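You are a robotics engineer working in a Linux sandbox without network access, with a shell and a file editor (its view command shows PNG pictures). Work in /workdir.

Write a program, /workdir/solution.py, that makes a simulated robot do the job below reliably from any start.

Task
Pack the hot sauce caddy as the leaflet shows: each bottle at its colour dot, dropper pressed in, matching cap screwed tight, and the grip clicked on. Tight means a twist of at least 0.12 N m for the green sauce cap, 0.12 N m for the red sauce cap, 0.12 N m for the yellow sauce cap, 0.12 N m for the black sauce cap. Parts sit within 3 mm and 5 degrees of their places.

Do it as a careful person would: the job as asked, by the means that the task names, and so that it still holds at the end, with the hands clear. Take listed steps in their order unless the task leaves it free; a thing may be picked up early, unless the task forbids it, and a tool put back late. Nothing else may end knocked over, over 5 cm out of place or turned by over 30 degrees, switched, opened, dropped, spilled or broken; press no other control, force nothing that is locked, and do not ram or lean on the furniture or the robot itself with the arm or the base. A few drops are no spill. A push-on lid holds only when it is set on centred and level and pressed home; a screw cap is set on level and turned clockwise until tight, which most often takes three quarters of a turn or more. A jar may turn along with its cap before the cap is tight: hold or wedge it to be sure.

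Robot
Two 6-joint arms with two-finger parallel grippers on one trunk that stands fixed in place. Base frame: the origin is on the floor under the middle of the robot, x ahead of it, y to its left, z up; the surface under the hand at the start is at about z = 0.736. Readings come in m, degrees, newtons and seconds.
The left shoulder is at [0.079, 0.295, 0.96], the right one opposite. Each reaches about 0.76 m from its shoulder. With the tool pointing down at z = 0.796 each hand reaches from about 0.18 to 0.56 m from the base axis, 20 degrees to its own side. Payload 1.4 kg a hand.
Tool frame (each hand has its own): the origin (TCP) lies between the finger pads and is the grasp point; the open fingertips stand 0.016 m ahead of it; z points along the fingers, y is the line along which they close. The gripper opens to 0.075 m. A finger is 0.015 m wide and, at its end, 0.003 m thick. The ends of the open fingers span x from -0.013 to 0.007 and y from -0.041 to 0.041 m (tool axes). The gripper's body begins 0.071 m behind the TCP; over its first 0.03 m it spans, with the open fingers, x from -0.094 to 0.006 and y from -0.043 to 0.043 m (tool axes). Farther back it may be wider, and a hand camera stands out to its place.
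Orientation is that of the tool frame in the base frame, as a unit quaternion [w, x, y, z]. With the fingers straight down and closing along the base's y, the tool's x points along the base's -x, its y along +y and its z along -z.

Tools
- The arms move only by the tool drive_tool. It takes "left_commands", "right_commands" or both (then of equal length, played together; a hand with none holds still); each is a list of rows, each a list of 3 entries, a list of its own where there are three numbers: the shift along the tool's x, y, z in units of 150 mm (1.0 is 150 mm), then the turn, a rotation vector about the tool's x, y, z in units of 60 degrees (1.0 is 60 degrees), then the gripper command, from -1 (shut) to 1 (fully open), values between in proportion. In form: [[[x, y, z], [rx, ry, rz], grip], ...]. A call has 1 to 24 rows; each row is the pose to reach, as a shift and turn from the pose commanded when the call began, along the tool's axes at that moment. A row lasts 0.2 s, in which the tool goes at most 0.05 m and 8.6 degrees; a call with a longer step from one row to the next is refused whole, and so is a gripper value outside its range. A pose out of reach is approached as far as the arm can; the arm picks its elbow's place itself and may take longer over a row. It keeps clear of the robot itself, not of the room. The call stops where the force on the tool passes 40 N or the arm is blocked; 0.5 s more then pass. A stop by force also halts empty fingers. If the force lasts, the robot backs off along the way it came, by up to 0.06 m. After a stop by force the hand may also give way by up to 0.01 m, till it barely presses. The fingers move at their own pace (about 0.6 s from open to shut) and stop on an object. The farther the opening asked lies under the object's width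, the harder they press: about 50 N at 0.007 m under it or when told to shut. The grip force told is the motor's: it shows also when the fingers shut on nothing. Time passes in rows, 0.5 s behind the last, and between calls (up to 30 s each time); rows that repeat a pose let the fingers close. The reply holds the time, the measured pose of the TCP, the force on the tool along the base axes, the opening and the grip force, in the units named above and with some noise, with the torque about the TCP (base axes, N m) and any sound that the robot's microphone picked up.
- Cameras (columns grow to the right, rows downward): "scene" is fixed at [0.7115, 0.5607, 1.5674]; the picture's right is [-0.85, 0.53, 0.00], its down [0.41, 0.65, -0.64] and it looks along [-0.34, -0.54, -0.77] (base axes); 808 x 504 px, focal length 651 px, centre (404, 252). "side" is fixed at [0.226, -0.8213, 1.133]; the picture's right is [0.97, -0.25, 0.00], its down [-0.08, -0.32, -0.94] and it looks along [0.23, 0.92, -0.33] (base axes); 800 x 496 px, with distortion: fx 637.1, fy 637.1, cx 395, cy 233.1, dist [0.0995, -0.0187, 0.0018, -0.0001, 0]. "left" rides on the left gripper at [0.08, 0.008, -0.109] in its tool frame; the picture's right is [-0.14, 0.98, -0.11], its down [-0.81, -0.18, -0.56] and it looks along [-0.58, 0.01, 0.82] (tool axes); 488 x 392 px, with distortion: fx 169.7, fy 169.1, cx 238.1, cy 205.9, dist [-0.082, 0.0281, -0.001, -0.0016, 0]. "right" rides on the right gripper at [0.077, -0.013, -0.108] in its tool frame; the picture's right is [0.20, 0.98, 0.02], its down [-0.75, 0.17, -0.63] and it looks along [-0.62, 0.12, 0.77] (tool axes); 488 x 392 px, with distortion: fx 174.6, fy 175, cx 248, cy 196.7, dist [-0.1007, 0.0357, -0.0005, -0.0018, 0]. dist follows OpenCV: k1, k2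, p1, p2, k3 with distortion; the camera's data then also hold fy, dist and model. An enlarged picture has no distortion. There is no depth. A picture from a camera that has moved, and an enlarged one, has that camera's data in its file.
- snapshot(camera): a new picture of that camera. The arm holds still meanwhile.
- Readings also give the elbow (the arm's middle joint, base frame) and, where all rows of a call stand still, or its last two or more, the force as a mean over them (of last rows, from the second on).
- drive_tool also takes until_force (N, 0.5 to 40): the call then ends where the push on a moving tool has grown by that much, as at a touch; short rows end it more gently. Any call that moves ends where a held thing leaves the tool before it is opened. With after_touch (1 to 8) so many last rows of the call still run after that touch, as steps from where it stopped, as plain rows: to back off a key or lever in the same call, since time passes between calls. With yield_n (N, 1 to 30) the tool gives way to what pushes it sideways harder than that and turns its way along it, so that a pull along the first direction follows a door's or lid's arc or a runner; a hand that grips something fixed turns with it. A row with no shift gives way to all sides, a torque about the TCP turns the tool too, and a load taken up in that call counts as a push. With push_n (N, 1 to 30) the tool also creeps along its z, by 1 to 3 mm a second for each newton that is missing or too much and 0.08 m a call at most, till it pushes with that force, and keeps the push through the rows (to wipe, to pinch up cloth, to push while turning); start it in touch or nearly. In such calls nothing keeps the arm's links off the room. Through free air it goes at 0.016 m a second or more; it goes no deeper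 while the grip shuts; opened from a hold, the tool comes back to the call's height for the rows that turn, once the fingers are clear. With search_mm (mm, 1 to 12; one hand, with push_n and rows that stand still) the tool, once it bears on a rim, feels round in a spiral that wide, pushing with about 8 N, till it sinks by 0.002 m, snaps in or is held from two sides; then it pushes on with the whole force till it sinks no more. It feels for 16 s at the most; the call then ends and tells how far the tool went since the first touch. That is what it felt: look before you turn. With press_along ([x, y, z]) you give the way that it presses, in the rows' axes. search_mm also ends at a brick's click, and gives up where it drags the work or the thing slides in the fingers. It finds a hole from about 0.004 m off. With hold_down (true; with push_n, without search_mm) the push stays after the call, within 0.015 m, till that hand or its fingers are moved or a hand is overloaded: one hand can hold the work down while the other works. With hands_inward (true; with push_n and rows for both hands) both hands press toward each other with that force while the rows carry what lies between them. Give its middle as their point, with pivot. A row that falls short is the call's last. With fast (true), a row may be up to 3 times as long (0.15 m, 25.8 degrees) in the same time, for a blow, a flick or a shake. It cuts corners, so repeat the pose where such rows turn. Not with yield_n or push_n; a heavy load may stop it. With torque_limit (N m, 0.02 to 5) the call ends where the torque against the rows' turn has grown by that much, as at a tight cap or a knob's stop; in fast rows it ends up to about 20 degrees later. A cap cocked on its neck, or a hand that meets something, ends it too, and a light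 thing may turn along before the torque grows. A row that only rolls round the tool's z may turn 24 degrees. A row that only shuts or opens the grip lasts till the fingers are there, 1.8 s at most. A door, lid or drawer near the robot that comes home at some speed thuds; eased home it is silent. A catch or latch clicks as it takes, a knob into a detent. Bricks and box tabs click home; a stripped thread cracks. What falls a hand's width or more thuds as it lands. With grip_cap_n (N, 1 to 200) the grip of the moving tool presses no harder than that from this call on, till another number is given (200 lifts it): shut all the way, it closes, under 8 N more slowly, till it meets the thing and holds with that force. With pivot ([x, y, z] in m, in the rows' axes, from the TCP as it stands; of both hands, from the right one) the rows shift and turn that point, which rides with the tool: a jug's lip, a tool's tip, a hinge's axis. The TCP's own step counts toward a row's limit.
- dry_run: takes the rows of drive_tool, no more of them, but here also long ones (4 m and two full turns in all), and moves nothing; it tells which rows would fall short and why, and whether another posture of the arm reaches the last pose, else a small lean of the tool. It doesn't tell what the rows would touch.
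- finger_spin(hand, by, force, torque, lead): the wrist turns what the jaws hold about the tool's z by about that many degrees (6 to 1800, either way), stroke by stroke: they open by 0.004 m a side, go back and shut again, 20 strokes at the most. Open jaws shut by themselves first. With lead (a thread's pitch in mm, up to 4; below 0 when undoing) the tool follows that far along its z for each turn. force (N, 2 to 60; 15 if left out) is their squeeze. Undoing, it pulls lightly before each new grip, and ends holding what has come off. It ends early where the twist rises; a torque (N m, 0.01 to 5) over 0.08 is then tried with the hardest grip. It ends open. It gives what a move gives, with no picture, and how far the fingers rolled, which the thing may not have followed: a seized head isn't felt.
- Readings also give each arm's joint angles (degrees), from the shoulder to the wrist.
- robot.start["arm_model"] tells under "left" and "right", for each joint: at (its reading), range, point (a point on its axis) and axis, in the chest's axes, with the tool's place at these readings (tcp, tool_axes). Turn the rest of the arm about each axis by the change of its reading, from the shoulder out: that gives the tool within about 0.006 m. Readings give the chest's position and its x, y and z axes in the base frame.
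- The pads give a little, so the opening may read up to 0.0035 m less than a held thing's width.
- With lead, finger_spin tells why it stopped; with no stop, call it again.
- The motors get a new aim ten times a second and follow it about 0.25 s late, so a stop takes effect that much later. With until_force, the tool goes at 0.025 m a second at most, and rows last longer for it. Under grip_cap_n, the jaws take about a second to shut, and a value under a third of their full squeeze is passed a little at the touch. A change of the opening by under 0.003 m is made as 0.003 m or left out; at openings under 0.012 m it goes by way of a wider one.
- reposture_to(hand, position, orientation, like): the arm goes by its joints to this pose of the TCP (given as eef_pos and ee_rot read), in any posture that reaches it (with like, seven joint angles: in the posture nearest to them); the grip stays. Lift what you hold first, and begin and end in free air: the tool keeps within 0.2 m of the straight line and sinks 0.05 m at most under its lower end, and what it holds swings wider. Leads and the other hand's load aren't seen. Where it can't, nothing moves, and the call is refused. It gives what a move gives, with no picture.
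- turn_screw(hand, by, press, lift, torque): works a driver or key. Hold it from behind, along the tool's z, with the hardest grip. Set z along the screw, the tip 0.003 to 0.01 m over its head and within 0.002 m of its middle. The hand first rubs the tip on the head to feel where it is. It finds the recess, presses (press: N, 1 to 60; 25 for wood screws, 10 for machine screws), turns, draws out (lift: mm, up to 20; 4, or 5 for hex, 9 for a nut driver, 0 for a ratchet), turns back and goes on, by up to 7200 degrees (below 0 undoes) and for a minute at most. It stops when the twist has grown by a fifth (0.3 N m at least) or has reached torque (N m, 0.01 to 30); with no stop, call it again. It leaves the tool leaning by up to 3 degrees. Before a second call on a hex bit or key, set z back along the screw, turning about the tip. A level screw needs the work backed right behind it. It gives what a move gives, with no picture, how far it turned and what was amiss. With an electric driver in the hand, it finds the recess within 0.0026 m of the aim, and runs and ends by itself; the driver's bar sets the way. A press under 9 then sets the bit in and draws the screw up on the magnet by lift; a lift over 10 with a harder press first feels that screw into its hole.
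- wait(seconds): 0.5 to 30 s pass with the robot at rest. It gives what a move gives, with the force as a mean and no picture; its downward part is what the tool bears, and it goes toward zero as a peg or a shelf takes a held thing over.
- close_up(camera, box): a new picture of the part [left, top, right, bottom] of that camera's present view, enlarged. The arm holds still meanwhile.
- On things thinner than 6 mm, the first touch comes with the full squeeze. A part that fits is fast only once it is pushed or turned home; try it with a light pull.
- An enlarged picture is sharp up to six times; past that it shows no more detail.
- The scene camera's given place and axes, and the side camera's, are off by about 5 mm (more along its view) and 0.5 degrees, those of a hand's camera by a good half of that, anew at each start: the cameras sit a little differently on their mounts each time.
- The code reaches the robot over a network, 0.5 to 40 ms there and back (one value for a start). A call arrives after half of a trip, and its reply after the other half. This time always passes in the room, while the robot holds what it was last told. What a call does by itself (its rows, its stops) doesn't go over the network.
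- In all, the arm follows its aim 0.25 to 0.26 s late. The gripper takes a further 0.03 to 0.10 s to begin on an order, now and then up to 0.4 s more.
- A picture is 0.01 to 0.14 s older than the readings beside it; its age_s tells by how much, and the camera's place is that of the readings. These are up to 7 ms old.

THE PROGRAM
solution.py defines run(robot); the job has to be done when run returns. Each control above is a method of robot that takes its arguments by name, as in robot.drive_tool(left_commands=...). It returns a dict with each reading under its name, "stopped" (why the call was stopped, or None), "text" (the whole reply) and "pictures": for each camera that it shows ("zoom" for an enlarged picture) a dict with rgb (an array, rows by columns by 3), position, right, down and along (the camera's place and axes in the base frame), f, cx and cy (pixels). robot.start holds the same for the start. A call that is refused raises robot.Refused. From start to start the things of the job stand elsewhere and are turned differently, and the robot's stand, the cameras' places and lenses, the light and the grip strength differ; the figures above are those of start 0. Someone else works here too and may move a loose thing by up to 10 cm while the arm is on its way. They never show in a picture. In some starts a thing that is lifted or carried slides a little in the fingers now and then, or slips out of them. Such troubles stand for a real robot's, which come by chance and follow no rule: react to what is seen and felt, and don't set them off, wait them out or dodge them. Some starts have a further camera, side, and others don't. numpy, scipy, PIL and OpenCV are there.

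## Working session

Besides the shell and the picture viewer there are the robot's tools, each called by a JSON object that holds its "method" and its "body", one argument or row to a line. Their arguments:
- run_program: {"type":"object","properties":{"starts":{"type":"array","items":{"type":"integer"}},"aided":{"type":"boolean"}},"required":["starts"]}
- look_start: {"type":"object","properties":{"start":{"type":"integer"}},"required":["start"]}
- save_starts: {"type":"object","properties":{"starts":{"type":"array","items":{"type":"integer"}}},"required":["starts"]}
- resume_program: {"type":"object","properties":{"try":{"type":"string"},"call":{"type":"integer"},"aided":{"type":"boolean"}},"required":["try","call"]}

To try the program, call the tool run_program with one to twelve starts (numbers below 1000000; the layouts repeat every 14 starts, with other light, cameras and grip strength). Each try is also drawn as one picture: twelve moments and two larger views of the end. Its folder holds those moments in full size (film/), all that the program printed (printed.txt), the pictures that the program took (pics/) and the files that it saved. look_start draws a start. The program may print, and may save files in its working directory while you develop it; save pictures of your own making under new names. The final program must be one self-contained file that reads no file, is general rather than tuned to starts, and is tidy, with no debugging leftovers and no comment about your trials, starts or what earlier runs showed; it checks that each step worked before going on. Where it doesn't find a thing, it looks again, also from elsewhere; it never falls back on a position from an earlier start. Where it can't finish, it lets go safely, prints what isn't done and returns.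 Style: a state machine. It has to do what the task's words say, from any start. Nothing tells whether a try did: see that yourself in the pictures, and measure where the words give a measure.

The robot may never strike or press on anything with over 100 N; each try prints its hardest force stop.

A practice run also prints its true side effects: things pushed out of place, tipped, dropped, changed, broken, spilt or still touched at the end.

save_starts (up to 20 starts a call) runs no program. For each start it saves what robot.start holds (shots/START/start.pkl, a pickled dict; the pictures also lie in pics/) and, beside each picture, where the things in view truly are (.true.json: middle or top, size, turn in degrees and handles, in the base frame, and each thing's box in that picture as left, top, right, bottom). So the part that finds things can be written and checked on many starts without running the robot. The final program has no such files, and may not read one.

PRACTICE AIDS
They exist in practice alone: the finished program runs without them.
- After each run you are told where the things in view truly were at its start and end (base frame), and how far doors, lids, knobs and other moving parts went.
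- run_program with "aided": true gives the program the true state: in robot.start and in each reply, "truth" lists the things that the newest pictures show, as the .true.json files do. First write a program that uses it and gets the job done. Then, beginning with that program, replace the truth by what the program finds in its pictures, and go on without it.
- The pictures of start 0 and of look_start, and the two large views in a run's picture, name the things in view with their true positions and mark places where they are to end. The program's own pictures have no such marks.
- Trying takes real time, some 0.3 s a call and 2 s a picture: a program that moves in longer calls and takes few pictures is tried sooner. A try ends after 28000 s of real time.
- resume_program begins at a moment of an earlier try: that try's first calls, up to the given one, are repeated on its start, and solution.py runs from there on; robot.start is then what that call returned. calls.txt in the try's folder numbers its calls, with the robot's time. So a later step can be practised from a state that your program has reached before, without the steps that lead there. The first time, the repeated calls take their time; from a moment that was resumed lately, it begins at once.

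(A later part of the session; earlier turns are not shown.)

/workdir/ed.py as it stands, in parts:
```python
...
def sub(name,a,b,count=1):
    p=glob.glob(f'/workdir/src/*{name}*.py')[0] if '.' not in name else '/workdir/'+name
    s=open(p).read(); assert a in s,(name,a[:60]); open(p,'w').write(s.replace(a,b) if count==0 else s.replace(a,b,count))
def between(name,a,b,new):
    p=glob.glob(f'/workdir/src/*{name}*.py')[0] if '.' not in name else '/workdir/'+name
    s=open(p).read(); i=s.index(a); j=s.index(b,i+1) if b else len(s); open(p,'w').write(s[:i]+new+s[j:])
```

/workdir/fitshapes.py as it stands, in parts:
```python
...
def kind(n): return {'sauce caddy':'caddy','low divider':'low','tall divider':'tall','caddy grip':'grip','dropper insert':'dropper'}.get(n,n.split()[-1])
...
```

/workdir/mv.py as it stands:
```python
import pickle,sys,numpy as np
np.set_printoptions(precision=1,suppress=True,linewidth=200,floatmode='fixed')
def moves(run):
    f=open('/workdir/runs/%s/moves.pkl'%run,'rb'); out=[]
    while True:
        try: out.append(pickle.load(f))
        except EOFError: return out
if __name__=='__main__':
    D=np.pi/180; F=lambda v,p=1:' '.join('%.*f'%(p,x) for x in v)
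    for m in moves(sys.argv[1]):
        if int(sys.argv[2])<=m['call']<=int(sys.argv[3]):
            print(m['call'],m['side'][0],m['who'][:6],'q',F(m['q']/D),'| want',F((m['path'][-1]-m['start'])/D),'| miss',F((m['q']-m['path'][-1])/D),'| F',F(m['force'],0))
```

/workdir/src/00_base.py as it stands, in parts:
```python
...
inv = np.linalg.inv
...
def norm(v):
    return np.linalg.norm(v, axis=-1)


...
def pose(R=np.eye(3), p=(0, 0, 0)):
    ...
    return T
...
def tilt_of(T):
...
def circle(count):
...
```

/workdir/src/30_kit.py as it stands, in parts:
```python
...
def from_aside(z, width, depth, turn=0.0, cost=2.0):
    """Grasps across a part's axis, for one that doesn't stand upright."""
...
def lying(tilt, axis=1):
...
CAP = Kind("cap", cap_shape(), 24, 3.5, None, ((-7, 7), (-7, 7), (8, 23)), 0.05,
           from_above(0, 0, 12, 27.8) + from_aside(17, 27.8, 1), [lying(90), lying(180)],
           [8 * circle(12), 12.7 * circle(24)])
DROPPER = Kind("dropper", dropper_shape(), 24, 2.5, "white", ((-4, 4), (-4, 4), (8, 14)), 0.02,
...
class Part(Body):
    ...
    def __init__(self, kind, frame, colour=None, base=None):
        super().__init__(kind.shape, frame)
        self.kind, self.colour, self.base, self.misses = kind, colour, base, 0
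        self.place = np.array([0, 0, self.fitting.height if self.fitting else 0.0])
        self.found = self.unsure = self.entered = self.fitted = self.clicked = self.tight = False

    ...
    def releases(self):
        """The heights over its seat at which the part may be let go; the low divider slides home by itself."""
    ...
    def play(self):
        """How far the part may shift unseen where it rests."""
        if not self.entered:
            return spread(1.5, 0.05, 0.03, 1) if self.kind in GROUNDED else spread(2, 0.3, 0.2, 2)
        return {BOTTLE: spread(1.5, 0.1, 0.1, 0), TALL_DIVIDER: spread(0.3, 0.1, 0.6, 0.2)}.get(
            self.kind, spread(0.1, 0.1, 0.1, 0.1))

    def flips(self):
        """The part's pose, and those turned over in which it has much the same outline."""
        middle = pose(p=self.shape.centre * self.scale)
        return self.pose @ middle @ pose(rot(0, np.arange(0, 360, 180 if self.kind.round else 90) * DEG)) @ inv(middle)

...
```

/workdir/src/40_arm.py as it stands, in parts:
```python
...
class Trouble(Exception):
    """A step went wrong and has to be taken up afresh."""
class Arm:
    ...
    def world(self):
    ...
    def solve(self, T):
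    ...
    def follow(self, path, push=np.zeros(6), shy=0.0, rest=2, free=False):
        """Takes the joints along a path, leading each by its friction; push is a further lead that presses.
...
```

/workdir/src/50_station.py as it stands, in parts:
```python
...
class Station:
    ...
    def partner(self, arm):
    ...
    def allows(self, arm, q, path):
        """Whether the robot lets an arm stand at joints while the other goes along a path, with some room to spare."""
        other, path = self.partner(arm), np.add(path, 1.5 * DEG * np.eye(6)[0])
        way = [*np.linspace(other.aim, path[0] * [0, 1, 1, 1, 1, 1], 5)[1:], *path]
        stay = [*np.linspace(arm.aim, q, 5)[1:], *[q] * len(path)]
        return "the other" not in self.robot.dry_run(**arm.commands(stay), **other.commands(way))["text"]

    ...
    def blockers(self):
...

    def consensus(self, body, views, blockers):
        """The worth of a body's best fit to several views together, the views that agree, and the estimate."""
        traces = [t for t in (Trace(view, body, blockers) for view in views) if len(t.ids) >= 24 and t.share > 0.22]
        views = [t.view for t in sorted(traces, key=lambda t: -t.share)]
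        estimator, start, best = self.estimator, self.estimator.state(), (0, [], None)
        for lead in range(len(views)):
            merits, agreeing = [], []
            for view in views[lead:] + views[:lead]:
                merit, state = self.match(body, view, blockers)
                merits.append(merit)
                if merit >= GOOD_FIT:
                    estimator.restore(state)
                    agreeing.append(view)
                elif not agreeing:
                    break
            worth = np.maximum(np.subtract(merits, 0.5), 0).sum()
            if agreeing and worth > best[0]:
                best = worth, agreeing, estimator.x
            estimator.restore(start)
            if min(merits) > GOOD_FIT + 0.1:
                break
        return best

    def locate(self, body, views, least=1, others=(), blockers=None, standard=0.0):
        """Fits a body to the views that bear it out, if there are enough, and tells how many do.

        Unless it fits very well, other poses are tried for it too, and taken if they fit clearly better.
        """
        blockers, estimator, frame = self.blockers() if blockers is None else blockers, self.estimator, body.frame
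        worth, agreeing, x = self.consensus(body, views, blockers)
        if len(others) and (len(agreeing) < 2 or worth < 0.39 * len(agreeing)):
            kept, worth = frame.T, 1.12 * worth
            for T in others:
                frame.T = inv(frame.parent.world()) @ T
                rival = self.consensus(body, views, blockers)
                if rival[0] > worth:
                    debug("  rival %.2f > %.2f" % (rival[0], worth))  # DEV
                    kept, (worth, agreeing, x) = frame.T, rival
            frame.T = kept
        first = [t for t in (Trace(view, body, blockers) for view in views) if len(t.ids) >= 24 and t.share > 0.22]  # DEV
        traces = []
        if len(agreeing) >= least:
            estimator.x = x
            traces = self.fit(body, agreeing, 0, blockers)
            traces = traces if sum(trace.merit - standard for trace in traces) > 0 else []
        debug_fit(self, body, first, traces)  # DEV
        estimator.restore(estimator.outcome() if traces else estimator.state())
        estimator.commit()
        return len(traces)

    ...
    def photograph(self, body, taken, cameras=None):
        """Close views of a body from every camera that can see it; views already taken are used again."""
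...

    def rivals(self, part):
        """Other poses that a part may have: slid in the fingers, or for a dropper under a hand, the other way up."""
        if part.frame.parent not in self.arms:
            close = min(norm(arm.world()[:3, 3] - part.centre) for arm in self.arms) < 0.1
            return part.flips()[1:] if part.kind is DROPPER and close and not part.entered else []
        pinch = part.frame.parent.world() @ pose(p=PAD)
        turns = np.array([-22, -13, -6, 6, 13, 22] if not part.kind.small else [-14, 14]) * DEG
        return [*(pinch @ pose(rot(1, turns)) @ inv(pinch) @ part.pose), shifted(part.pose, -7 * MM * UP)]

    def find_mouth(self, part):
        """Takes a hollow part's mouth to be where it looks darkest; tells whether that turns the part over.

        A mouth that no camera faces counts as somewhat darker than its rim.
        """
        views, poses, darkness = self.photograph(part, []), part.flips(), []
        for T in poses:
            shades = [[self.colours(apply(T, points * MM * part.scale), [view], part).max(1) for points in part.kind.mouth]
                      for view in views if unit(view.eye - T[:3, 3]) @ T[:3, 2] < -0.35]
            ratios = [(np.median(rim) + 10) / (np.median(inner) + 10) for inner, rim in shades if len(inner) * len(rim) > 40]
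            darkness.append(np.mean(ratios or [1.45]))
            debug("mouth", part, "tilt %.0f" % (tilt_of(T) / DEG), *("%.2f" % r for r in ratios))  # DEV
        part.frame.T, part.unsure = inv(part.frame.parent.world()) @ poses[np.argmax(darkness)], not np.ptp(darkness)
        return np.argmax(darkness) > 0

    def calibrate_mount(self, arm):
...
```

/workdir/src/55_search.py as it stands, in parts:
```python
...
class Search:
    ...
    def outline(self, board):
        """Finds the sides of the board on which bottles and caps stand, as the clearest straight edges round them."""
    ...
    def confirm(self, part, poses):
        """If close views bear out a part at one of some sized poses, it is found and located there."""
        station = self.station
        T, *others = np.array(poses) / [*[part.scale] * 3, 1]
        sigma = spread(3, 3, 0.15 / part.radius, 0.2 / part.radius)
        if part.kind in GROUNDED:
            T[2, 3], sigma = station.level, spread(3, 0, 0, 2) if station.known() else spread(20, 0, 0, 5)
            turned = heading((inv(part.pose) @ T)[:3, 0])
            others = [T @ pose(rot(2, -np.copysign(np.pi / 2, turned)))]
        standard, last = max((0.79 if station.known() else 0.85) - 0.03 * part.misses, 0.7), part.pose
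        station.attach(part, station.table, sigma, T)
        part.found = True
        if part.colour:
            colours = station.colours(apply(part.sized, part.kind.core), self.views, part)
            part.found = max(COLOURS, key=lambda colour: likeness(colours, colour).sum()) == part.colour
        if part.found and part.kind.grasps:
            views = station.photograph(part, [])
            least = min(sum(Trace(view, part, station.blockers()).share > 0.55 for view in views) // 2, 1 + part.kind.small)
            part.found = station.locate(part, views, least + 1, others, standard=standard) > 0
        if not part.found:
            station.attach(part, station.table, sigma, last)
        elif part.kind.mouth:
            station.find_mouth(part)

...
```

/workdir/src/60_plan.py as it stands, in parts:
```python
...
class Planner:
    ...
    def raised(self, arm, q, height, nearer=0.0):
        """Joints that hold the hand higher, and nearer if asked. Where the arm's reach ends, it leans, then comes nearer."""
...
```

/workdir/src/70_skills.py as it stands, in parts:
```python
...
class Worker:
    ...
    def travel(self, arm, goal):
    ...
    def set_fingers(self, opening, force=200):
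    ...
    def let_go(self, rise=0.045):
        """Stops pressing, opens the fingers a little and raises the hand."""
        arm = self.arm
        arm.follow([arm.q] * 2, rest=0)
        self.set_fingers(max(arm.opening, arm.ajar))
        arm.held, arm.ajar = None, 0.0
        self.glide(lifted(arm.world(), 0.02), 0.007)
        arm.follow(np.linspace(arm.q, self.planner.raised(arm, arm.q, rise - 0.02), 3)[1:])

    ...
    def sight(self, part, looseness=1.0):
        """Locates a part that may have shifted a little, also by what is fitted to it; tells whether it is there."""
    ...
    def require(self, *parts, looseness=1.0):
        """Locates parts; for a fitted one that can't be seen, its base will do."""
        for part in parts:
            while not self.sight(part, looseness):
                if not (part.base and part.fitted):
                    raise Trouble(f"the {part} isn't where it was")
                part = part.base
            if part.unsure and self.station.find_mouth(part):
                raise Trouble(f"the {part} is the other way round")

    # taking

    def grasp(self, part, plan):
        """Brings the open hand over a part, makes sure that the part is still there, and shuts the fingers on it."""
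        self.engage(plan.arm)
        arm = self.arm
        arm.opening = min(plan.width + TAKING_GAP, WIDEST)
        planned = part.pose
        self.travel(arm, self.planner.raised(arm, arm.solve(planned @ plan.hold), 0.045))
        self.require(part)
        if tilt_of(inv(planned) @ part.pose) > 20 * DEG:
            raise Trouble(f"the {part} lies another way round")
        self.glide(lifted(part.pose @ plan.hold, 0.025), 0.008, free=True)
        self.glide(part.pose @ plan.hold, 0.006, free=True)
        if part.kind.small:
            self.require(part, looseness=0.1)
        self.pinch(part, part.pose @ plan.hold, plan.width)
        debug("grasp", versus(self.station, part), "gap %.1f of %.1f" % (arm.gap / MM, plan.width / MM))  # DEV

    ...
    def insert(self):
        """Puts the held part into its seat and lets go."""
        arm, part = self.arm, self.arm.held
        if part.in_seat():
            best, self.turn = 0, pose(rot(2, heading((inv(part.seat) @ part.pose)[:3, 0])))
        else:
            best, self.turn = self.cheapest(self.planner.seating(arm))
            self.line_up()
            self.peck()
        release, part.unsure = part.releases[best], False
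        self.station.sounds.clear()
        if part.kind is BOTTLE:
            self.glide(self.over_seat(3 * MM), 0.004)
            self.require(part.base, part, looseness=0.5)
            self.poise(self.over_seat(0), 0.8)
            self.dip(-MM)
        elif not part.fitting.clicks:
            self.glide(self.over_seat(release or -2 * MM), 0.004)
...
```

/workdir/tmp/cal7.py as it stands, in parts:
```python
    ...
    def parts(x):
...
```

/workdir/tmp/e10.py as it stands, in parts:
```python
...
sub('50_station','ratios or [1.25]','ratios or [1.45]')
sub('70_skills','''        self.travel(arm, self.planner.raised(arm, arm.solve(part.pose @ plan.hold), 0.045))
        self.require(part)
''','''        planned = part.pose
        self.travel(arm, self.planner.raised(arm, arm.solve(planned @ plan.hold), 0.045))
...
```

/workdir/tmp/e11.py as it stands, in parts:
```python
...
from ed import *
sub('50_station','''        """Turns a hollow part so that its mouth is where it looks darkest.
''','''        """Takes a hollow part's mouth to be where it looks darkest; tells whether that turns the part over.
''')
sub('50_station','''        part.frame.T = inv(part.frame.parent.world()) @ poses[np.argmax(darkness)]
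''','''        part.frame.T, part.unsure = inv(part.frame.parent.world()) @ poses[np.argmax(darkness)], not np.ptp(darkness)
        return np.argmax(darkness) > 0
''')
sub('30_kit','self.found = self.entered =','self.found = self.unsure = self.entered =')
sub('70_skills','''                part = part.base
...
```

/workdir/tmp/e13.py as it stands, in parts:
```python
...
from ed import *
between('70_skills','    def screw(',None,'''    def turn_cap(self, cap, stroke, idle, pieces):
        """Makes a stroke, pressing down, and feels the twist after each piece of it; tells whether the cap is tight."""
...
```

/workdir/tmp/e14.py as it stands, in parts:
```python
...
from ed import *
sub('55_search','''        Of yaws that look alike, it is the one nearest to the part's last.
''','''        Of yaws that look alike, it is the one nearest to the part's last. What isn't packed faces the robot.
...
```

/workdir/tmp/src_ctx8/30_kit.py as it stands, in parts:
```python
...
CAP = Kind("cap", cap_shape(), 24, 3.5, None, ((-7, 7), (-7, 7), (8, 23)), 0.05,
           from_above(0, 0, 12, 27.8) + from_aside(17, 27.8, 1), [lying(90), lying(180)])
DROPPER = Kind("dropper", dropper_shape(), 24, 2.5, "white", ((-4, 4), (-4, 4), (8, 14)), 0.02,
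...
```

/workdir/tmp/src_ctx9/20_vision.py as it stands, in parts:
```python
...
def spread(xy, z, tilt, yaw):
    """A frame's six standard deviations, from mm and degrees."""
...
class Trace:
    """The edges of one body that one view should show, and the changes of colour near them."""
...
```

```bash
cd /workdir && cat src/60_plan.py
```

```text
# ---------------------------------------------------------------- planning

ROOMY, TAKING_GAP, LEAVING_GAP, RETURN_GAP = 0.03, 0.016, 0.008, 0.006
STROKE_STEP, RELEASE_COST = 5 * DEG, 40
BEST_REACH = 0.39  # how far ahead both hands have the most freedom at the height of the caps


def lifted(tools, height):
    """Tool poses moved as nearly upward as goes without moving along the line of closing."""
    closing = tools[..., :3, 1]
    return shifted(tools, height * unit(UP - closing * closing[..., 2:]))


def elbow_room(spines, other):
    """How far an arm in each posture is from where the robot would stop it for the other arm's sake."""
    return norm(spines[..., :9, None, :] - other[:8]).min((-1, -2)) - 0.172


def longest_run(flags):
    """The indices of the longest unbroken run of true flags in a ring."""
    breaks = np.flatnonzero(~np.r_[False, flags, flags, False])
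    k = np.diff(breaks).argmax()
    return np.arange(breaks[k], breaks[k + 1] - 1) % len(flags)


class Planner:
    """Chooses grasps and paths that the arms can reach and that touch nothing."""

    def __init__(self, station, without=None):
        self.station, self.without = station, without

    def obstacles(self, arm, ignore=()):
        """The trunk and all that is known but for some parts, the arm's load, and what sits on them."""
        spared = [arm.held, self.without, *ignore]
        return [self.station.trunk] + [part for part in self.station.known() if not part.rides_on(spared)]

    def clearance(self, points, obstacles, margins=0.0, table=True):
        """For each set of points, the least room between them and the table or an obstacle."""
        room = np.minimum(points[..., 2] - self.station.level * table, 2 * ROOMY)
        for body in obstacles:
            sized = body.sized
            box = apply(sized, body.shape.vertices)
            low, high = box.min(0) - 1.4 * ROOMY, box.max(0) + 1.4 * ROOMY
            near = np.nonzero((points[..., 1] > low[1]) & (points[..., 1] < high[1]) & (points[..., 2] < high[2]))
            inside = ((points[near] > low) & (points[near] < high)).all(-1)
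            near = tuple(index[inside] for index in near)
            for first in range(0, inside.sum(), 20000):
                some = tuple(index[first:first + 20000] for index in near)
                room[some] = np.minimum(room[some], body.shape.distance(apply(inv(sized), points[some])))
        return np.minimum((room - margins).min(-1), ROOMY)

    def rate(self, arm, tools, opening, obstacles, lift, most=60):
        """The cost of having the hand at each pose and raising it from there.

        It is infinite where the hand can't be, and for all but the likeliest poses of each row.
        """
        q = arm.rough_solve(np.stack([tools, lifted(tools, lift)]))
        slack, (_, _, elbow, _, yaw, roll) = arm.slack(q), np.moveaxis(q[0], -1, 0)
        cost = np.tensordot((1.5, 0.7), 0.012 / (np.maximum(slack, 0) + 0.012), 1)
        cost += 4 * np.maximum(1.1 - elbow, 0) ** 2 + 0.3 * (yaw - np.pi / 2) ** 2 + 0.25 * (yaw - np.pi / 2) ** 6
        cost += 0.08 * roll ** 2
        for T in self.station.mishaps:
            cost += 2 * np.exp(-np.sum(((tools - T) / [0.6, 0.6, 0.6, 0.05]) ** 2, (-1, -2)))
        cost[slack.min(0) < 0] = np.inf
        cost[cost.argsort().argsort() >= most] = np.inf
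        able = np.isfinite(cost)
        if able.any():
            points = arm.hand_cloud(q[:, able], opening)
            from_pads = norm(apply(inv(tools[able][0]), points[0, 0])[:, ::2])
            room = self.clearance(points, obstacles, np.interp(from_pads, (0.02, 0.07), (0, 4 * MM))).min(0)
            cost[able] += np.where(room > 0, 0.006 / (np.abs(room) + 0.002), np.inf)
        return cost

    def holds(self, arm, part, grasp, poses, gap, lift):
        """For each pose of a part, the cost of the best way to have a grasp on it, and the tool in the part's axes."""
        holds = part.kind.turns @ grasp.tool(part.scale)
        tools, opening = np.asarray(poses)[:, None] @ holds, min(grasp.width * part.scale + gap, WIDEST)
        cost = self.rate(arm, tools, opening, self.obstacles(arm, [part]), lift, 60 // len(poses) + 2)
        lever = np.cross((part.kind.cloud.mean(0) - grasp.point) @ grasp.R, [0, 1, 0])
        cost += (part.kind.weight * tools[..., 2, :3] @ lever / 0.05) ** 2
        return cost.min(1), holds[cost.argmin(1)]

    def transfer(self, part, goals, rise, drop, penalties=0, grasps=None):
        """The arm and grasp that take a part from where it is to the best of some goals, and the cost.

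        The goal is given in the table's frame.
        """
        best = SimpleNamespace(cost=np.inf)
        for grasp, arm in itertools.product(sorted(grasps or part.kind.grasps, key=lambda g: g.cost), self.station.arms):
            if grasp.cost + np.min(penalties) >= best.cost:
                break
            (taking,), (hold,) = self.holds(arm, part, grasp, [part.pose], TAKING_GAP, rise)
            if grasp.cost + taking < best.cost:
                cost = grasp.cost + taking + self.holds(arm, part, grasp, goals, LEAVING_GAP, drop)[0] + penalties
                if cost.min() < best.cost:
                    best = SimpleNamespace(cost=cost.min(), arm=arm, hold=hold, width=grasp.width * part.scale,
                                           rise=rise, goal=inv(self.station.table.world()) @ goals[cost.argmin()])
        return best

    def delivery(self, part):
        """The transfer of a part straight to its seat."""
        rise, drop = (2 * MM, 0.01) if part.entered else (part.kind.rise, part.depth + 0.004)
        capped = any(cap.base is part and cap.tight for cap in self.station.caps)
        goals = shifted(part.seat, part.releases[:, None] * UP)
        return self.transfer(part, goals, rise, drop, RELEASE_COST * part.releases, CAPPED_GRASPS if capped else None)

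    def effort(self, part):
        """About what it costs to get a part to its seat, straight or by a detour."""
        return min(self.delivery(part).cost, 6 + self.transfer(part, [part.pose], part.kind.rise, 0).cost)

    def leaving(self, arm, goals, drop):
        """The cost of setting an arm's load down as it is held: at each goal, in each of its turns."""
        tools = np.reshape(goals, (-1, 1, 4, 4)) @ arm.held.kind.turns @ inv(arm.held.frame.local())
        return self.rate(arm, tools, arm.gap + LEAVING_GAP, self.obstacles(arm), drop, 60 // (len(goals) + 1) + 3)

    def seating(self, arm):
        """The cost of letting an arm's load go in its seat: at each height, in each of its turns."""
        part, heights = arm.held, arm.held.releases[:, None]
        return self.leaving(arm, shifted(part.seat, heights * UP), part.depth) + RELEASE_COST * heights

    def room_for(self, part, poses, others):
        """How far a part would be from the other things at each pose."""
        others = [other for other in others if other is not part]
        return np.concatenate([self.clearance(apply(some, part.kind.cloud * part.scale), others, table=False)
                               for some in np.array_split(poses, len(poses) // 250 + 1)])

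    def overhang(self, spots):
        """How far spots lie outside the area that the things on the table span."""
        things = [apply(part.sized, part.shape.vertices) for part in self.station.known() if part.kind is not LEAFLET]
        hull = ConvexHull(np.vstack(things)[:, :2]).equations
        return (spots[:, :2] @ hull[:, :2].T + hull[:, 2]).max(1)

    def berthing(self):
        """The transfer of the caddy to a free place on the table where both hands can work on it."""
        station = self.station
        x, y, yaw = corners(np.arange(-4, 7) / 100, np.arange(-24, 25) / 200, np.arange(-24, 25, 6) * DEG).T
        poses = pose(rot(2, yaw), np.column_stack([x + BEST_REACH, y, 0 * x + station.level]))
        cost = (x / 0.03) ** 2 + (y / 0.08) ** 2 + (yaw / (14 * DEG)) ** 2
        cost += (np.maximum(self.overhang(poses[:, :3, 3]) + 0.03, 0) / 0.01) ** 2
        cost += np.interp(self.room_for(station.caddy, poses, station.known()), (0, 0.004, 0.012, 0.03), (50, 5, 1, 0))
        chosen = np.argsort(cost)[:30]
        return self.transfer(station.caddy, poses[chosen], 0.018, 0.015, cost[chosen])

    def stops(self, part, most_tilt=np.inf, shun=()):
        """Poses in which a part can be put aside, well away from some parts.

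        They are on the bare table or where it or something else has stood. The tall divider is never stood up.
        """
        station, kind, known, random = self.station, part.kind, self.station.known(), np.random.default_rng(0)
        bare, former = station.workspace(0.035), station.spots + [part.spot()] * (part.frame.parent is station.table)
        places = (bare[self.overhang(bare) < -0.02], known), (former, [other for other in known if other.kind.grasps])
        stops = []
        for rest in [R for R in kind.rests[kind is TALL_DIVIDER:] if tilt_of(R) < most_tilt]:
            yaws = np.arange(12) * np.pi / 6 if abs(rest[2, 2]) < 0.99 else np.arange(1 if kind.round else 4) * np.pi / 4
            resting, free = np.array([kind.resting(R, part.scale, kind.cloud.mean(0)) for R in rot(2, yaws) @ rest]), []
            for spots, others in places:
                poses = shifted(resting, np.reshape(spots, (-1, 1, 3))).reshape(-1, 4, 4)
                free += [T for T in poses[self.room_for(part, poses, others) > 0.012]
                         if all(norm((T[:3, 3] - other.centre)[:2]) > 0.125 for other in shun)]
            stops += sorted(free, key=lambda T: abs(T[0, 3] - BEST_REACH) + 0.1 * random.random())[:50]
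        return np.reshape(stops, (-1, 4, 4))

    def staging(self, part, shun=()):
        """The transfer of a part to a free spot from which it gets to its seat in one or two more."""
        station, stops = self.station, self.stops(part, tilt_of(part.pose) + 20 * DEG, shun)
        if not len(stops):
            return SimpleNamespace(cost=np.inf)
        costs = np.array([self.holds(arm, part, grasp, [*stops, part.seat], TAKING_GAP, 0.025)[0] + grasp.cost / 2
                          for grasp, arm in itertools.product(part.kind.grasps, station.arms)])
        hops = (costs[:, :-1, None] + costs[:, None]).min(0) + 2
        onward = np.minimum(hops[:, -1], (hops[:, :-1] + hops[:, -1]).min(1))
        plan = self.transfer(part, stops, part.kind.rise, 0.015, onward)
        if np.isinf(plan.cost) and part.kind.small:
            plan = self.transfer(part, np.array([self.leaning(part, T) for T in stops]), part.kind.rise, 0.015, onward)
        return plan

    @staticmethod
    def leaning(part, T):
        """A pose from which a small part tips back into a resting one when it is let go."""
        points, leaned = part.kind.cloud * part.scale, T @ pose(lying(25))
        return shifted(leaned, (apply(T, points)[:, 2].min() - apply(leaned, points)[:, 2].min()) * UP)

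    def strokes(self, arm, cap, ignore):
        """For each grasp on a cap, with more and with less room to spare: its cost, tool poses clockwise round the
        origin, the joints and the hand's points when the cap is screwed down, and at which poses the hand is free."""
        turns = pose(rot(2, np.arange(0, -2 * np.pi, -STROKE_STEP)))
        places = apply(cap.base.sized, np.outer((SCREWED_DOWN, cap.fitting.height + 3), UP * MM))
        for grasp in CAP_GRASPS:
            tools = turns @ grasp.tool(cap.scale)
            q = arm.rough_solve(shifted(tools, places[:, None]))
            points, able = arm.hand_cloud(q[0], grasp.width * cap.scale + RETURN_GAP), arm.slack(q).min(0) > 0
            room = np.zeros(len(tools))
            room[able] = self.clearance(points[able], self.obstacles(arm, ignore))
            for margin, risk in ((3 * MM, 0), (MM, 2.5)):
                yield 14 * (grasp.slant - 0.24) ** 2 + risk, tools, q[0], points, room > margin

    def screwing(self, cap):
        """How one hand holds a bottle and the other turns its cap, and the cost."""
        station, best, bottle = self.station, SimpleNamespace(cost=np.inf), cap.base
        width, tops = SHOULDER_GRASPS[0].width * bottle.scale, [part for part in station.parts if part.base is bottle]
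        holds = np.array([pose(rot(2, np.arange(72) * 5 * DEG)) @ grasp.tool(bottle.scale) for grasp in SHOULDER_GRASPS])
        for turner, holder in itertools.permutations(station.arms):
            costs = self.rate(holder, bottle.pose @ holds, width + TAKING_GAP, self.obstacles(holder, [bottle]), 0.04, 12)
            strokes = list(self.strokes(turner, cap, tops)) if np.isfinite(costs).any() else ()
            for holding, hold in zip(costs[np.isfinite(costs)], holds[np.isfinite(costs)]):
                q = holder.rough_solve(bottle.pose @ hold)
                hand = holder.hand_at(q, width)
                for turning, tools, path, points, free in strokes:
                    room = elbow_room(turner.spine(path), holder.spine(q))
                    free = free & (room > -0.04)
                    if holding + turning + 40 / np.clip(free.sum() - 1, 1, 18) >= best.cost:
                        continue
                    free[free] = self.clearance(points[free], hand) > 5 * MM
                    for run in (longest_run(flags)[:19] for flags in (free, free & (room > 0.02))):
                        cost = holding + turning + 40 / max(len(run) - 1, 1) + 40 * np.max(0.04 - room[run], initial=0)
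                        if len(run) > 4 and cost < best.cost and station.allows(holder, q, path[run]):
                            best = SimpleNamespace(cost=cost, arm=holder, hold=hold, width=width,
                                                   turner=turner, stroke=tools[run])
        return best

    def vantage(self, arm, points, not_near=()):
        """Joints that keep an arm aside and out of the fixed cameras' sight, with its own camera on the points."""
        station, camera = self.station, self.station.cameras[arm.side]
        x, y, z, yaw, slant, roll = np.random.default_rng(0).uniform(
            (0.2, 0.3, 0.25, -0.8, 0, -0.5), (0.4, 0.53, 0.4, 1.2, 0.9, 1.6), (2500, 6)).T
        q = arm.joints_for(pose(rot(2, yaw * arm.sign) @ DOWN @ rot(1, -slant) @ rot(2, -roll * arm.sign),
                                np.column_stack([x, -y * arm.sign, z + station.level])))
        q = q[(arm.slack(q) > 2 * DEG) & (q[:, 1] > -18 * DEG) & (np.abs(arm.spine(q)[..., 1]).min(1) > 0.29)]
        mount = arm.mount.local()
        in_tool = apply(inv(arm.predict(q)), points)
        local = apply(inv(mount), in_tool)
        pixels = camera.pixels(local)
        seen = ((pixels > 15) & (pixels < camera.size - 15)).all(-1)
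        for body in (*arm.fingers, arm.palm):
            eye, *ends = apply(inv(body.offset), np.vstack([mount[:3, 3], in_tool[seen]]))
            seen[seen] = ~body.shape.hides(np.array(ends), eye, 8 * MM)
        worth = (seen * np.minimum(0.4 / norm(local), 1) ** 2).mean(1)
        for fixed in station.fixed_cameras():
            eye = fixed.frame.world()[:3, 3]
            spine = arm.spine(q) - eye
            aside = np.sum(spine ** 2, -1)[..., None] - (spine @ unit(points - eye).T) ** 2
            worth -= (aside < 0.075 ** 2).any(1).mean(1)
        for eye in not_near:
            worth -= np.exp(-(norm(apply(arm.predict(q), [mount[:3, 3]])[:, 0] - eye) / 0.09) ** 2)
        return q[worth.argmax()]

    def raised(self, arm, q, height, nearer=0.0):
        """Joints that hold the hand higher, and nearer if asked. Where the arm's reach ends, it leans, then comes nearer."""
        T, steps = lifted(arm.predict(q), height) @ pose(p=PAD), np.arange(60)[:, None]
        inward = unit((arm.base - T[:3, 3]) * [1, 1, 0])
        leans = to_matrix(np.minimum(steps, 12) * DEG * np.cross(UP, inward))
        shifts = (nearer + 0.005 * np.maximum(steps - 12, 0)) * inward
        options = pose(leans @ T[:3, :3], T[:3, 3] + shifts) @ pose(p=-PAD)
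        _, _, elbow, wrist, _, _ = arm.rough_solve(options).T
        able = (elbow > min(q[2], arm.LOW[2] + arm.SPARE[2])) & ((wrist < arm.HIGH[3] - DEG) | (steps[:, 0] >= 12))
        return arm.nearest(options[able.argmax()])

    def waypoints(self, arm, ends):
        """Joints over both ends of a move, and scattered round the way between them."""
        over = [self.raised(arm, q, *detour) for q in ends
                for detour in itertools.product((0.03, 0.06, 0.1, 0.15, 0.21), (0, 0.04))]
        shares, *shifts = np.random.default_rng(len(self.station.mishaps)).uniform(
            (-0.4, -0.12, -0.09, 0), (1.4, 0.09, 0.09, 0.2), (50, 4)).T
        between = arm.predict(ends[0] + np.outer(np.clip(shares, 0, 1), ends[1] - ends[0]))
        return np.vstack([over, np.clip(arm.rough_solve(shifted(between, np.transpose(shifts))),
                                        arm.LOW + arm.SPARE, arm.HIGH - arm.SPARE)])

    def route(self, arm, goal):
        """Joint waypoints to a goal: a short way on which the hand and its load keep well clear of everything."""
        other, ends = self.station.partner(arm), np.array([arm.q, goal])
        obstacles, at_ends = self.obstacles(arm) + other.hand_at(other.q, other.gap), arm.cloud(ends)
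        crowded = min(elbow_room(arm.spine(ends), other.spine(other.q)).min() - 0.01, 0)

        def room(q, points):
            return np.minimum(self.clearance(points, obstacles), elbow_room(arm.spine(q), other.spine(other.q)) - crowded)

        def toll(a, b):
            q = np.linspace(a, b, int(arm.sweep(a, b) / 0.012) + 2)
            points = arm.cloud(q)
            free, away = room(q, points), norm(points - at_ends[:, None]).min(-1)
            least = [np.interp(d, (0.02, 0.06, 0.15), (r, max(r, 0), 4 * MM)) for d, r in zip(away, granted)]
            if (free < np.min(least, 0)).any():
                return np.inf
            return 10 * arm.sweep(a, b) * np.mean(np.maximum(1 - free / 0.026, 0) ** 2)

        granted, nodes = np.minimum(room(ends, at_ends) - 2 * MM, 4 * MM), self.waypoints(arm, ends)
        nodes = np.vstack([ends, nodes[room(nodes, arm.cloud(nodes)) > granted.min()]])
        cost, checked = arm.sweep(nodes, nodes[:, None]) + 0.04, np.eye(len(nodes), dtype=bool)
        for _ in range(600):
            remaining, onward = dijkstra(cost * np.where(checked, 1, 1.15), indices=1, return_predecessors=True)
            if np.isinf(remaining[0]):
                break
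            way = [0]
            while way[-1] != 1:
                way.append(onward[way[-1]])
            legs = [leg for leg in zip(way, way[1:]) if not checked[leg]]
            if not legs:
                debug("route", arm.side, "cost %.2f" % remaining[0], room(ends, at_ends) / MM, _, np.array(way))  # DEV
                return nodes[way[1:]]
            a, b = min(legs, key=cost.__getitem__)
            cost[a, b] = cost[b, a] = cost[a, b] + toll(nodes[a], nodes[b])
            checked[a, b] = checked[b, a] = True
        debug("route", arm.side, "NONE", room(ends, at_ends) / MM, _)  # DEV
        raise Trouble(f"the {arm.side} arm has no free way")
```

```bash
cd /workdir && grep "^\[11[345].\]\|^\[118[89]\]" runs/044_start19/log.txt | grep "TEXT\|screwing" | cut -c1-330 | sed -n '1,4p;$p' ; grep -c TEXT runs/044_start19/log.txt; python mv.py 044_start19 1209 1231; grep "^\[12[012].\]" runs/044_start19/log.txt | cut -c1-170; grep screwing runs/044_start19/log.txt; grep -h screwing runs/04[34]_*/log.txt | awk '{print $7}' | sort -n | tr '\n' ' '
```

```text
[1130] TEXT left hand would fall short: row 4, 5, 6, 7, 8, 9, 10, 11 (row 4: joint 6 at its end (1 is at the shoulder); short by 0.013 m and 115.0 degrees; another posture of the arm reaches the last pose)
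[1130] TEXT right hand would fall short: row 5, 6, 7, 8, 9, 10, 11 (row 5: the arm would meet the other arm; short by 0.036 m and 4.0 degrees; no clear posture reaches the last pose from here; it does with the tool turned by [-16.0, -19.0, -17.0] degrees about the base axes)
[1131] TEXT left hand would fall short: row 4, 5, 6, 7, 8, 9, 10 (row 4: joint 6 at its end (1 is at the shoulder); short by 0.013 m and 115.0 degrees; another posture of the arm reaches the last pose)
[1131] TEXT right hand would fall short: row 5, 6, 7, 8, 9, 10 (row 5: the arm would meet the other arm; short by 0.024 m and 3.0 degrees; no clear posture reaches the last pose from here; it does with the tool turned by [-8.0, -8.0, -10.0] degrees about the base axes)
[1189] screwing black cap right cost 6.6 slant 14 stroke 70
217
1211 r travel q 44.0 49.4 37.4 77.6 77.0 -54.8 | want 48.9 51.8 -59.3 -0.8 -12.8 -70.9 | miss 0.2 -0.6 2.3 -1.4 -0.0 0.9 | F -0 0 1
1218 r settle q 43.8 52.5 34.1 79.5 77.0 -56.0 | want -0.0 3.6 -4.8 2.8 -0.2 -1.1 | miss -0.1 -0.5 1.6 -0.9 0.2 -0.1 | F -4 -3 -2
1219 r settle q 43.8 52.3 34.0 79.9 76.9 -56.5 | want 0.0 -0.4 0.0 0.0 -0.3 -0.2 | miss -0.1 0.2 -0.1 0.3 0.2 -0.3 | F 2 1 -1
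1220 r settle q 43.7 52.1 33.2 79.8 76.9 -56.4 | want 0.0 -0.1 0.0 -0.4 -0.1 0.5 | miss -0.1 -0.1 -0.9 0.3 0.1 -0.5 | F -1 0 -1
1221 r settle q 43.7 53.5 32.2 80.4 76.8 -55.9 | want -0.0 0.9 -0.6 0.6 -0.1 0.6 | miss 0.1 0.5 -0.4 0.0 -0.1 -0.1 | F 0 -0 0
1223 r settle q 43.7 53.5 32.7 80.8 77.1 -55.9 | want 0.0 0.0 -0.6 0.6 0.2 0.0 | miss -0.0 -0.0 0.6 -0.2 0.1 -0.1 | F -2 -2 -2
1224 r settle q 43.7 52.9 30.5 80.3 76.9 -55.6 | want -0.0 -0.6 -0.2 -0.5 -0.3 0.1 | miss 0.0 0.1 -2.0 -0.0 0.1 0.2 | F 0 -0 -1
1225 r settle q 43.8 52.1 33.4 80.7 76.9 -55.9 | want -0.0 -0.1 2.1 0.1 -0.1 -0.3 | miss 0.1 -0.8 0.8 0.3 0.1 0.0 | F 2 0 -0
1228 r let_go q 43.7 52.2 31.7 81.2 76.9 -55.9 | want 0.0 0.0 0.0 0.0 0.0 0.0 | miss -0.0 0.0 -1.7 0.4 -0.0 0.0 | F 1 1 1
1230 r glide q 43.1 61.0 17.4 81.7 76.9 -56.3 | want -0.1 11.6 -27.8 16.0 0.2 -0.3 | miss -0.4 -2.7 13.0 -15.4 -0.1 -0.1 | F -1 -0 -1
1231 r let_go q 43.6 50.2 33.7 73.7 76.8 -55.7 | want 0.3 -11.2 17.1 -8.4 -0.1 0.7 | miss 0.1 0.3 -0.8 0.4 -0.1 -0.1 | F 4 3 2
[1208]   settle [7.9 2.9 1.1 2.0 0.9 1.2 2.4 2.0 1.2]
[1209] grasp black bottle [422.3  31.5 825.4] yaw -1.0 tilt 0.2 | true [422.0  31.0 826.0] yaw 83.0 tilt 0 gap 29.6 of 30.0
[1209] route right cost 0.70 [30.0 13.4] 17 [ 0 12  1]
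[1214]   fit black cap x2 7 #498 le 0.96/1.0 d1.3 #499 ri 0.90/0.8 d0.9 #500 sc 0.92/0.8 d0.1
[1217]   fit black bottle x2 8 #501 le 0.88/0.4 d0.7 #502 ri 0.75/0.2 d0.2
[1222] regain right  [-0.0 -0.0  0.5 -0.0  0.0  0.0]
[1225]   settle [7.8 1.8 1.5 3.5 2.1 4.3 8.0 4.1]
[1225] TROUBLE TIGHTEN something holds the right hand back
[1225] STATE RECOVER t 910 cpu 96 mb 465
[1227] regain right  [-0.0  0.1 -0.0 -0.0  0.0 -0.0]
[1189] screwing black cap right cost 6.6 slant 14 stroke 70
[1259] screwing black cap right cost 8.2 slant 14 stroke 70
[1478] screwing red cap left cost 6.1 slant 14 stroke 75
[1681] screwing yellow cap right cost 7.1 slant 14 stroke 75
[1927] screwing green cap left cost 6.6 slant 14 stroke 70
5.6 5.7 5.8 5.8 5.9 5.9 5.9 5.9 6.0 6.0 6.0 6.0 6.1 6.1 6.1 6.3 6.4 6.4 6.5 6.6 6.6 6.6 6.6 6.6 6.6 6.6 6.7 6.7 6.8 6.8 6.8 6.9 7.0 7.1 7.1 7.1 7.1 7.2 7.4 7.5 7.6 7.8 7.8 7.9 8.1 8.1 8.2 8.4 8.6 8.7 9.3 11.7 
```

```bash
cd /workdir && cp -r src tmp/src_ctx10 && cat > tmp/e15.py <<'E'
import sys; sys.path.insert(0,'/workdir')
from ed import *
sub('30_kit','''from_aside(17, 27.8, 1), [lying(90), lying(180)],
           [8 * circle(12), 12.7 * circle(24)])''','''from_aside(17, 27.8, 1), [lying(90), lying(180)])''')
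sub('30_kit','self.found = self.unsure = self.entered','self.found = self.entered')
sub('30_kit','''        if not self.entered:
            return spread(1.5, 0.05, 0.03, 1) if self.kind in GROUNDED else spread(2, 0.3, 0.2, 2)
''','''        if self.kind in GROUNDED:
            return spread(1.5, 0.05, 0.03, 1)
        if not self.entered:
            return spread(2, 0.3, 1.2 if self.kind in (LOW_DIVIDER, TALL_DIVIDER) else 0.2, 2)
''')
sub('30_kit','''    def flips(self):
        """The part's pose, and those turned over in which it has much the same outline."""
        middle = pose(p=self.shape.centre * self.scale)
        return self.pose @ middle @''','''    def flips(self, T):
        """A pose of the part, and those turned over in which it has much the same outline."""
        middle = pose(p=self.shape.centre * self.scale)
        return T @ middle @''')
sub('50_station','''        other, path = self.partner(arm), np.add(path, 1.5 * DEG * np.eye(6)[0])
        way = [*np.linspace(other.aim, path[0] * [0, 1, 1, 1, 1, 1], 5)[1:], *path]
        stay = [*np.linspace(arm.aim, q, 5)[1:], *[q] * len(path)]
''','''        other, path = self.partner(arm), np.add([*path[::2], path[-1]], 1.5 * DEG * np.eye(6)[0])
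        way = [*np.linspace(other.aim, path[0] * [0, 1, 1, 1, 1, 1], 13)[1:], *path]
        stay = [*q + np.outer(np.linspace(1, 0, 13)[1:] ** 2, arm.aim - q), *[q] * len(path)]
''')
sub('50_station','''    def consensus(self, body, views, blockers):
        """The worth of a body's best fit to several views together, the views that agree, and the estimate."""
        traces = [t for t in (Trace(view, body, blockers) for view in views) if len(t.ids) >= 24 and t.share > 0.22]
        views = [t.view for t in sorted(traces, key=lambda t: -t.share)]
''','''    @staticmethod
    def exposing(body, views, blockers, share=0.22):
        """The views that show more than a share of a body's edges, the best first."""
        traces = [t for t in (Trace(view, body, blockers) for view in views) if len(t.ids) >= 24 and t.share > share]
        return [t.view for t in sorted(traces, key=lambda t: -t.share)]

    def consensus(self, body, views, blockers):
        """The worth of a body's best fit to several views together, the views that agree, and the estimate."""
        views = self.exposing(body, views, blockers)
''')
sub('50_station','''        """Fits a body to the views that bear it out, if there are enough, and tells how many do.
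''','''        """Fits a body to the views that bear it out, if there are enough and they aren't outvoted; tells how many do.
''')
sub('50_station','''        traces = []
        if len(agreeing) >= least:
''','''        traces, against = [], set(self.exposing(body, views, blockers, 0.7)) - set(agreeing)
        if len(agreeing) >= max(least, len(against)):
''')
between('50_station','''    def rivals(self, part):''','''        pinch = part.frame''','''    def rivals(self, part):
        """Other poses that a part may have: slid in the fingers, or if it is small and loose, the other way round."""
        if part.frame.parent not in self.arms:
            clear = part.kind is CAP or min(norm(arm.world()[:3, 3] - part.centre) for arm in self.arms) < 0.1
            return part.flips(part.pose)[1:] if part.kind.small and clear and not part.entered else []
''')
sub('50_station','''where it looks darkest; tells whether that turns the part over.

        A mouth that no camera faces counts as somewhat darker than its rim.
        """
        views, poses, darkness = self.photograph(part, []), part.flips(), []''','''where it looks darkest; one that no camera faces counts as rather dark."""
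        views, poses, darkness = self.photograph(part, []), part.flips(part.pose), []''')
sub('50_station','''        part.frame.T, part.unsure = inv(part.frame.parent.world()) @ poses[np.argmax(darkness)], not np.ptp(darkness)
        return np.argmax(darkness) > 0
''','''        part.frame.T = inv(part.frame.parent.world()) @ poses[np.argmax(darkness)]
''')
sub('55_search','''        standard, last =''','''        if part.kind is CAP:
            others.append(part.flips(others[0])[1])
        standard, last =''')
sub('55_search','''min(sum(Trace(view, part, station.blockers()).share > 0.55 for view in views) // 2''','''min(len(station.exposing(part, views, station.blockers(), 0.55)) // 2''')
sub('70_skills','''        arm = self.arm
        arm.follow([arm.q] * 2, rest=0)
        self.set_fingers(max(arm.opening, arm.ajar))
        arm.held, arm.ajar = None, 0.0
''','''        arm = self.arm
        opening, arm.held, arm.ajar = max(arm.opening, arm.ajar), None, 0.0
        arm.follow([arm.q] * 2, rest=0)
        self.set_fingers(opening)
''')
between('70_skills','''        """Locates parts; for a fitted''','''    # taking''','''        """Locates parts. For a fitted one that can't be seen its base will do, and a held one may be out of view."""
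        station = self.station
        for part in parts:
            before = part.pose
            while not self.sight(part, looseness):
                if part.base and part.fitted:
                    part = part.base
                elif part is self.arm.held and not station.exposing(part, station.photograph(part, []), station.blockers(), 0.35):
                    break
                else:
                    raise Trouble(f"the {part} isn't where it was")
            if tilt_of(inv(before) @ part.pose) > 45 * DEG:
                raise Trouble(f"the {part} is the other way round")

''')
sub('70_skills','''        planned = part.pose
        self.travel(arm, self.planner.raised(arm, arm.solve(planned @ plan.hold), 0.045))
        self.require(part)
        if tilt_of(inv(planned) @ part.pose) > 20 * DEG:
            raise Trouble(f"the {part} lies another way round")
''','''        self.travel(arm, self.planner.raised(arm, arm.solve(part.pose @ plan.hold), 0.045))
        self.require(part)
''')
sub('70_skills','release, part.unsure = part.releases[best], False','release = part.releases[best]')
E
cat ed.py; python tmp/e15.py; grep -n "unsure\|flips()" src/*.py devlib.py
```

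```text
import glob
def sub(name,a,b,count=1):
    p=glob.glob(f'/workdir/src/*{name}*.py')[0] if '.' not in name else '/workdir/'+name
    s=open(p).read(); assert a in s,(name,a[:60]); open(p,'w').write(s.replace(a,b) if count==0 else s.replace(a,b,count))
def between(name,a,b,new):
    p=glob.glob(f'/workdir/src/*{name}*.py')[0] if '.' not in name else '/workdir/'+name
    s=open(p).read(); i=s.index(a); j=s.index(b,i+1) if b else len(s); open(p,'w').write(s[:i]+new+s[j:])
devlib.py:129:                if c.unsure: c.frame.T=inv(c.frame.parent.world())@c.flips()[1]; debug('FLIPPED',c)
devlib.py:146:    for p in st.parts: p.__dict__.setdefault('misses',0); p.__dict__.setdefault('unsure',False)
```

```bash
cd /workdir && python - <<'E'
from ed import *
sub('devlib.py',"if c.unsure: c.frame.T=inv(c.frame.parent.world())@c.flips()[1]","if tilt_of(c.pose)>1: c.frame.T=inv(c.frame.parent.world())@c.flips(c.pose)[1]")
sub('devlib.py',"; p.__dict__.setdefault('unsure',False)","")
E
(python tmp/sv.py "cap|MISS|board" 044_start33 > tmp/o1.txt 2>&1 & python tmp/sv.py "MISS|found.*(cap|board)|rival" 044_start29 044_start19 > tmp/o2.txt 2>&1; wait); cat tmp/o1.txt tmp/o2.txt | cut -c1-140; python build.py; python -m pyflakes solution.py 2>&1 | head; wc solution.py; cat src/00_base.py | head -50
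```

```text
044_start33
  [0] candidate green cap 0.24 [359.2 238.8 746.2]
  [0]   fit green cap x2 3 #34 le 0.96/1.0 d1.1 #35 ri 0.92/1.0 d0.9 #36 sc 0.95/0.9 d1.1 #37 si 0.95/1.0 d1.5
  [0] found green cap [359.4 242.3 760.1] yaw 82.4 tilt 90.3 | true [358.0 242.0 760.0] yaw -93.0 tilt 90
  [0] candidate red cap 0.55 [445.2 431.3 746.1]
  [0]   fit red cap x2 2 #38 le 0.97/1.0 d0.7 #39 ri 0.97/1.0 d0.8 #40 sc 0.98/1.0 d0.8 #41 si 0.99/1.0 d0.8
  [0] found red cap [444.8 431.6 761.5] yaw -2.6 tilt 0.0 | true [444.0 432.0 762.0] yaw 7.0 tilt 0
  [0] candidate yellow cap 0.52 [455.7 216.3 756.0]
  [0]   fit yellow cap x2 1 #42 le 0.99/1.0 d0.7 #43 ri 0.98/1.0 d0.6 #44 sc 1.00/1.0 d0.6 #45 si 0.99/1.0 d0.7
  [0] found yellow cap [456.3 216.5 772.0] yaw -6.6 tilt 0.1 | true [455.0 217.0 772.0] yaw -51.0 tilt 0
  [0] candidate black cap 0.46 [399.8 281.3 756.1]
  [0]   fit black cap x2 1 #46 le 0.97/1.0 d1.0 #47 ri 0.94/1.0 d0.9 #48 sc 0.98/1.0 d0.9 #49 si 0.98/1.0 d1.0
  [0] found black cap [399.3 280.5 771.9] yaw -14.1 tilt 0.1 | true [398.0 281.0 772.0] yaw -123.0 tilt 0
  [0] candidate parts board 0.15 [ 478.9 -148.8  746.1]
  [0] found parts board [ 478.9 -148.8  759.5] yaw 7.6 tilt 0.0
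  [0] found board [552.4 238.7 751.3] yaw -2.2 tilt 0.0
044_start29
  [0] found green cap [373.7 137.8 764.2] yaw -16.2 tilt 0.1 | true [374.0 137.0 765.0] yaw -177.0 tilt 0
  [0] found red cap [370.5 293.0 764.3] yaw -8.5 tilt 0.2 | true [370.0 292.0 765.0] yaw -127.0 tilt 0
  [0] found yellow cap [412.8 105.6 764.2] yaw -7.5 tilt 0.2 | true [413.0 105.0 765.0] yaw -81.0 tilt 0
  [0] found black cap [433.5 195.5 764.2] yaw -11.3 tilt 0.1 | true [433.0 195.0 765.0] yaw 97.0 tilt 0
  [0] found parts board [ 502.6 -236.7  752.4] yaw -16.9 tilt 0.0
  [0] found board [494.7 201.7 745.1] yaw 9.0 tilt 0.0
  [0]   rival 0.68 > 0.33
044_start19
  [0] MISSING green bottle [  0.0   0.0 818.6] yaw 0.0 tilt 0.0 | true [528.0 265.0 829.0] yaw 100.0 tilt 0
  [0]   rival 1.22 > 0.00
  [0] found green cap [359.1 241.2 760.5] yaw -59.2 tilt 90.1 | true [358.0 242.0 760.0] yaw -93.0 tilt 90
  [0] found red cap [444.2 430.2 762.1] yaw -10.1 tilt 0.1 | true [444.0 432.0 762.0] yaw 7.0 tilt 0
  [0] found yellow cap [455.6 215.5 772.6] yaw -8.4 tilt 0.1 | true [455.0 217.0 772.0] yaw -51.0 tilt 0
  [0] found black cap [398.5 279.3 772.5] yaw -4.1 tilt 0.1 | true [398.0 281.0 772.0] yaw -123.0 tilt 0
  [0] found parts board [ 483.8 -201.0  760.2] yaw 7.7 tilt 0.0
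  [0] found board [555.6 234.4 752.1] yaw -2.6 tilt 0.0
2548 lines
python3.13: No module named pyflakes
  2547  15494 130052 solution.py
"""Packs the hot sauce caddy: dividers, bottles, droppers, caps and the grip."""
import contextlib
import itertools
import os
from collections import Counter, namedtuple
from enum import Enum, auto
from functools import cache, cached_property
from types import SimpleNamespace

os.environ.setdefault("OPENBLAS_NUM_THREADS", "1")

import cv2
import numpy as np
from scipy.optimize import least_squares
from scipy.sparse.csgraph import dijkstra
from scipy.spatial import ConvexHull
from scipy.spatial.transform import Rotation

cv2.setNumThreads(1)

MM = 1e-3
DEG = np.pi / 180
UP = np.array([0.0, 0.0, 1.0])
inv = np.linalg.inv


# ---------------------------------------------------------------- geometry

def norm(v):
    return np.linalg.norm(v, axis=-1)


def unit(v):
    v = np.asarray(v, float)
    return v / np.maximum(norm(v), 1e-12)[..., None]


def wrap(angle):
    return (angle + np.pi) % (2 * np.pi) - np.pi


def heading(v):
    return np.arctan2(v[..., 1], v[..., 0])


def rot(axis, angle):
    """Rotation matrices about the x (0), y (1) or z (2) axis."""
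    angle = np.asarray(angle, float)
    R = np.zeros(angle.shape + (3, 3))
    i, j = (axis + 1) % 3, (axis + 2) % 3
```

```bash
cd /workdir && grep -h "MISSING" runs/044_*/log.txt | cut -c1-100; python tmp/sv.py "green bottle" 044_start19
```

```text
[39] MISSING green bottle [  0.0   0.0 817.8] yaw 0.0 tilt 0.0 | true [528.0 265.0 829.0] yaw 100.0 
[102] MISSING dropper [  0.0   0.0 749.1] yaw 0.0 tilt 0.0 | true [ 380.0 -298.0  758.0] yaw 72.0 ti
[46] MISSING red bottle [  0.0   0.0 801.5] yaw 0.0 tilt 0.0 | true [488.0 204.0 810.0] yaw -177.0 t
044_start19
  [0] candidate green bottle 0.17 [657.9 289.6 755.1]
  [0]   fit green bottle x2 0 #6 ri !0.54/1.0 d0.0 #7 sc !0.75/1.0 d0.0
  [0] MISSING green bottle [  0.0   0.0 818.6] yaw 0.0 tilt 0.0 | true [528.0 265.0 829.0] yaw 100.0 tilt 0
```

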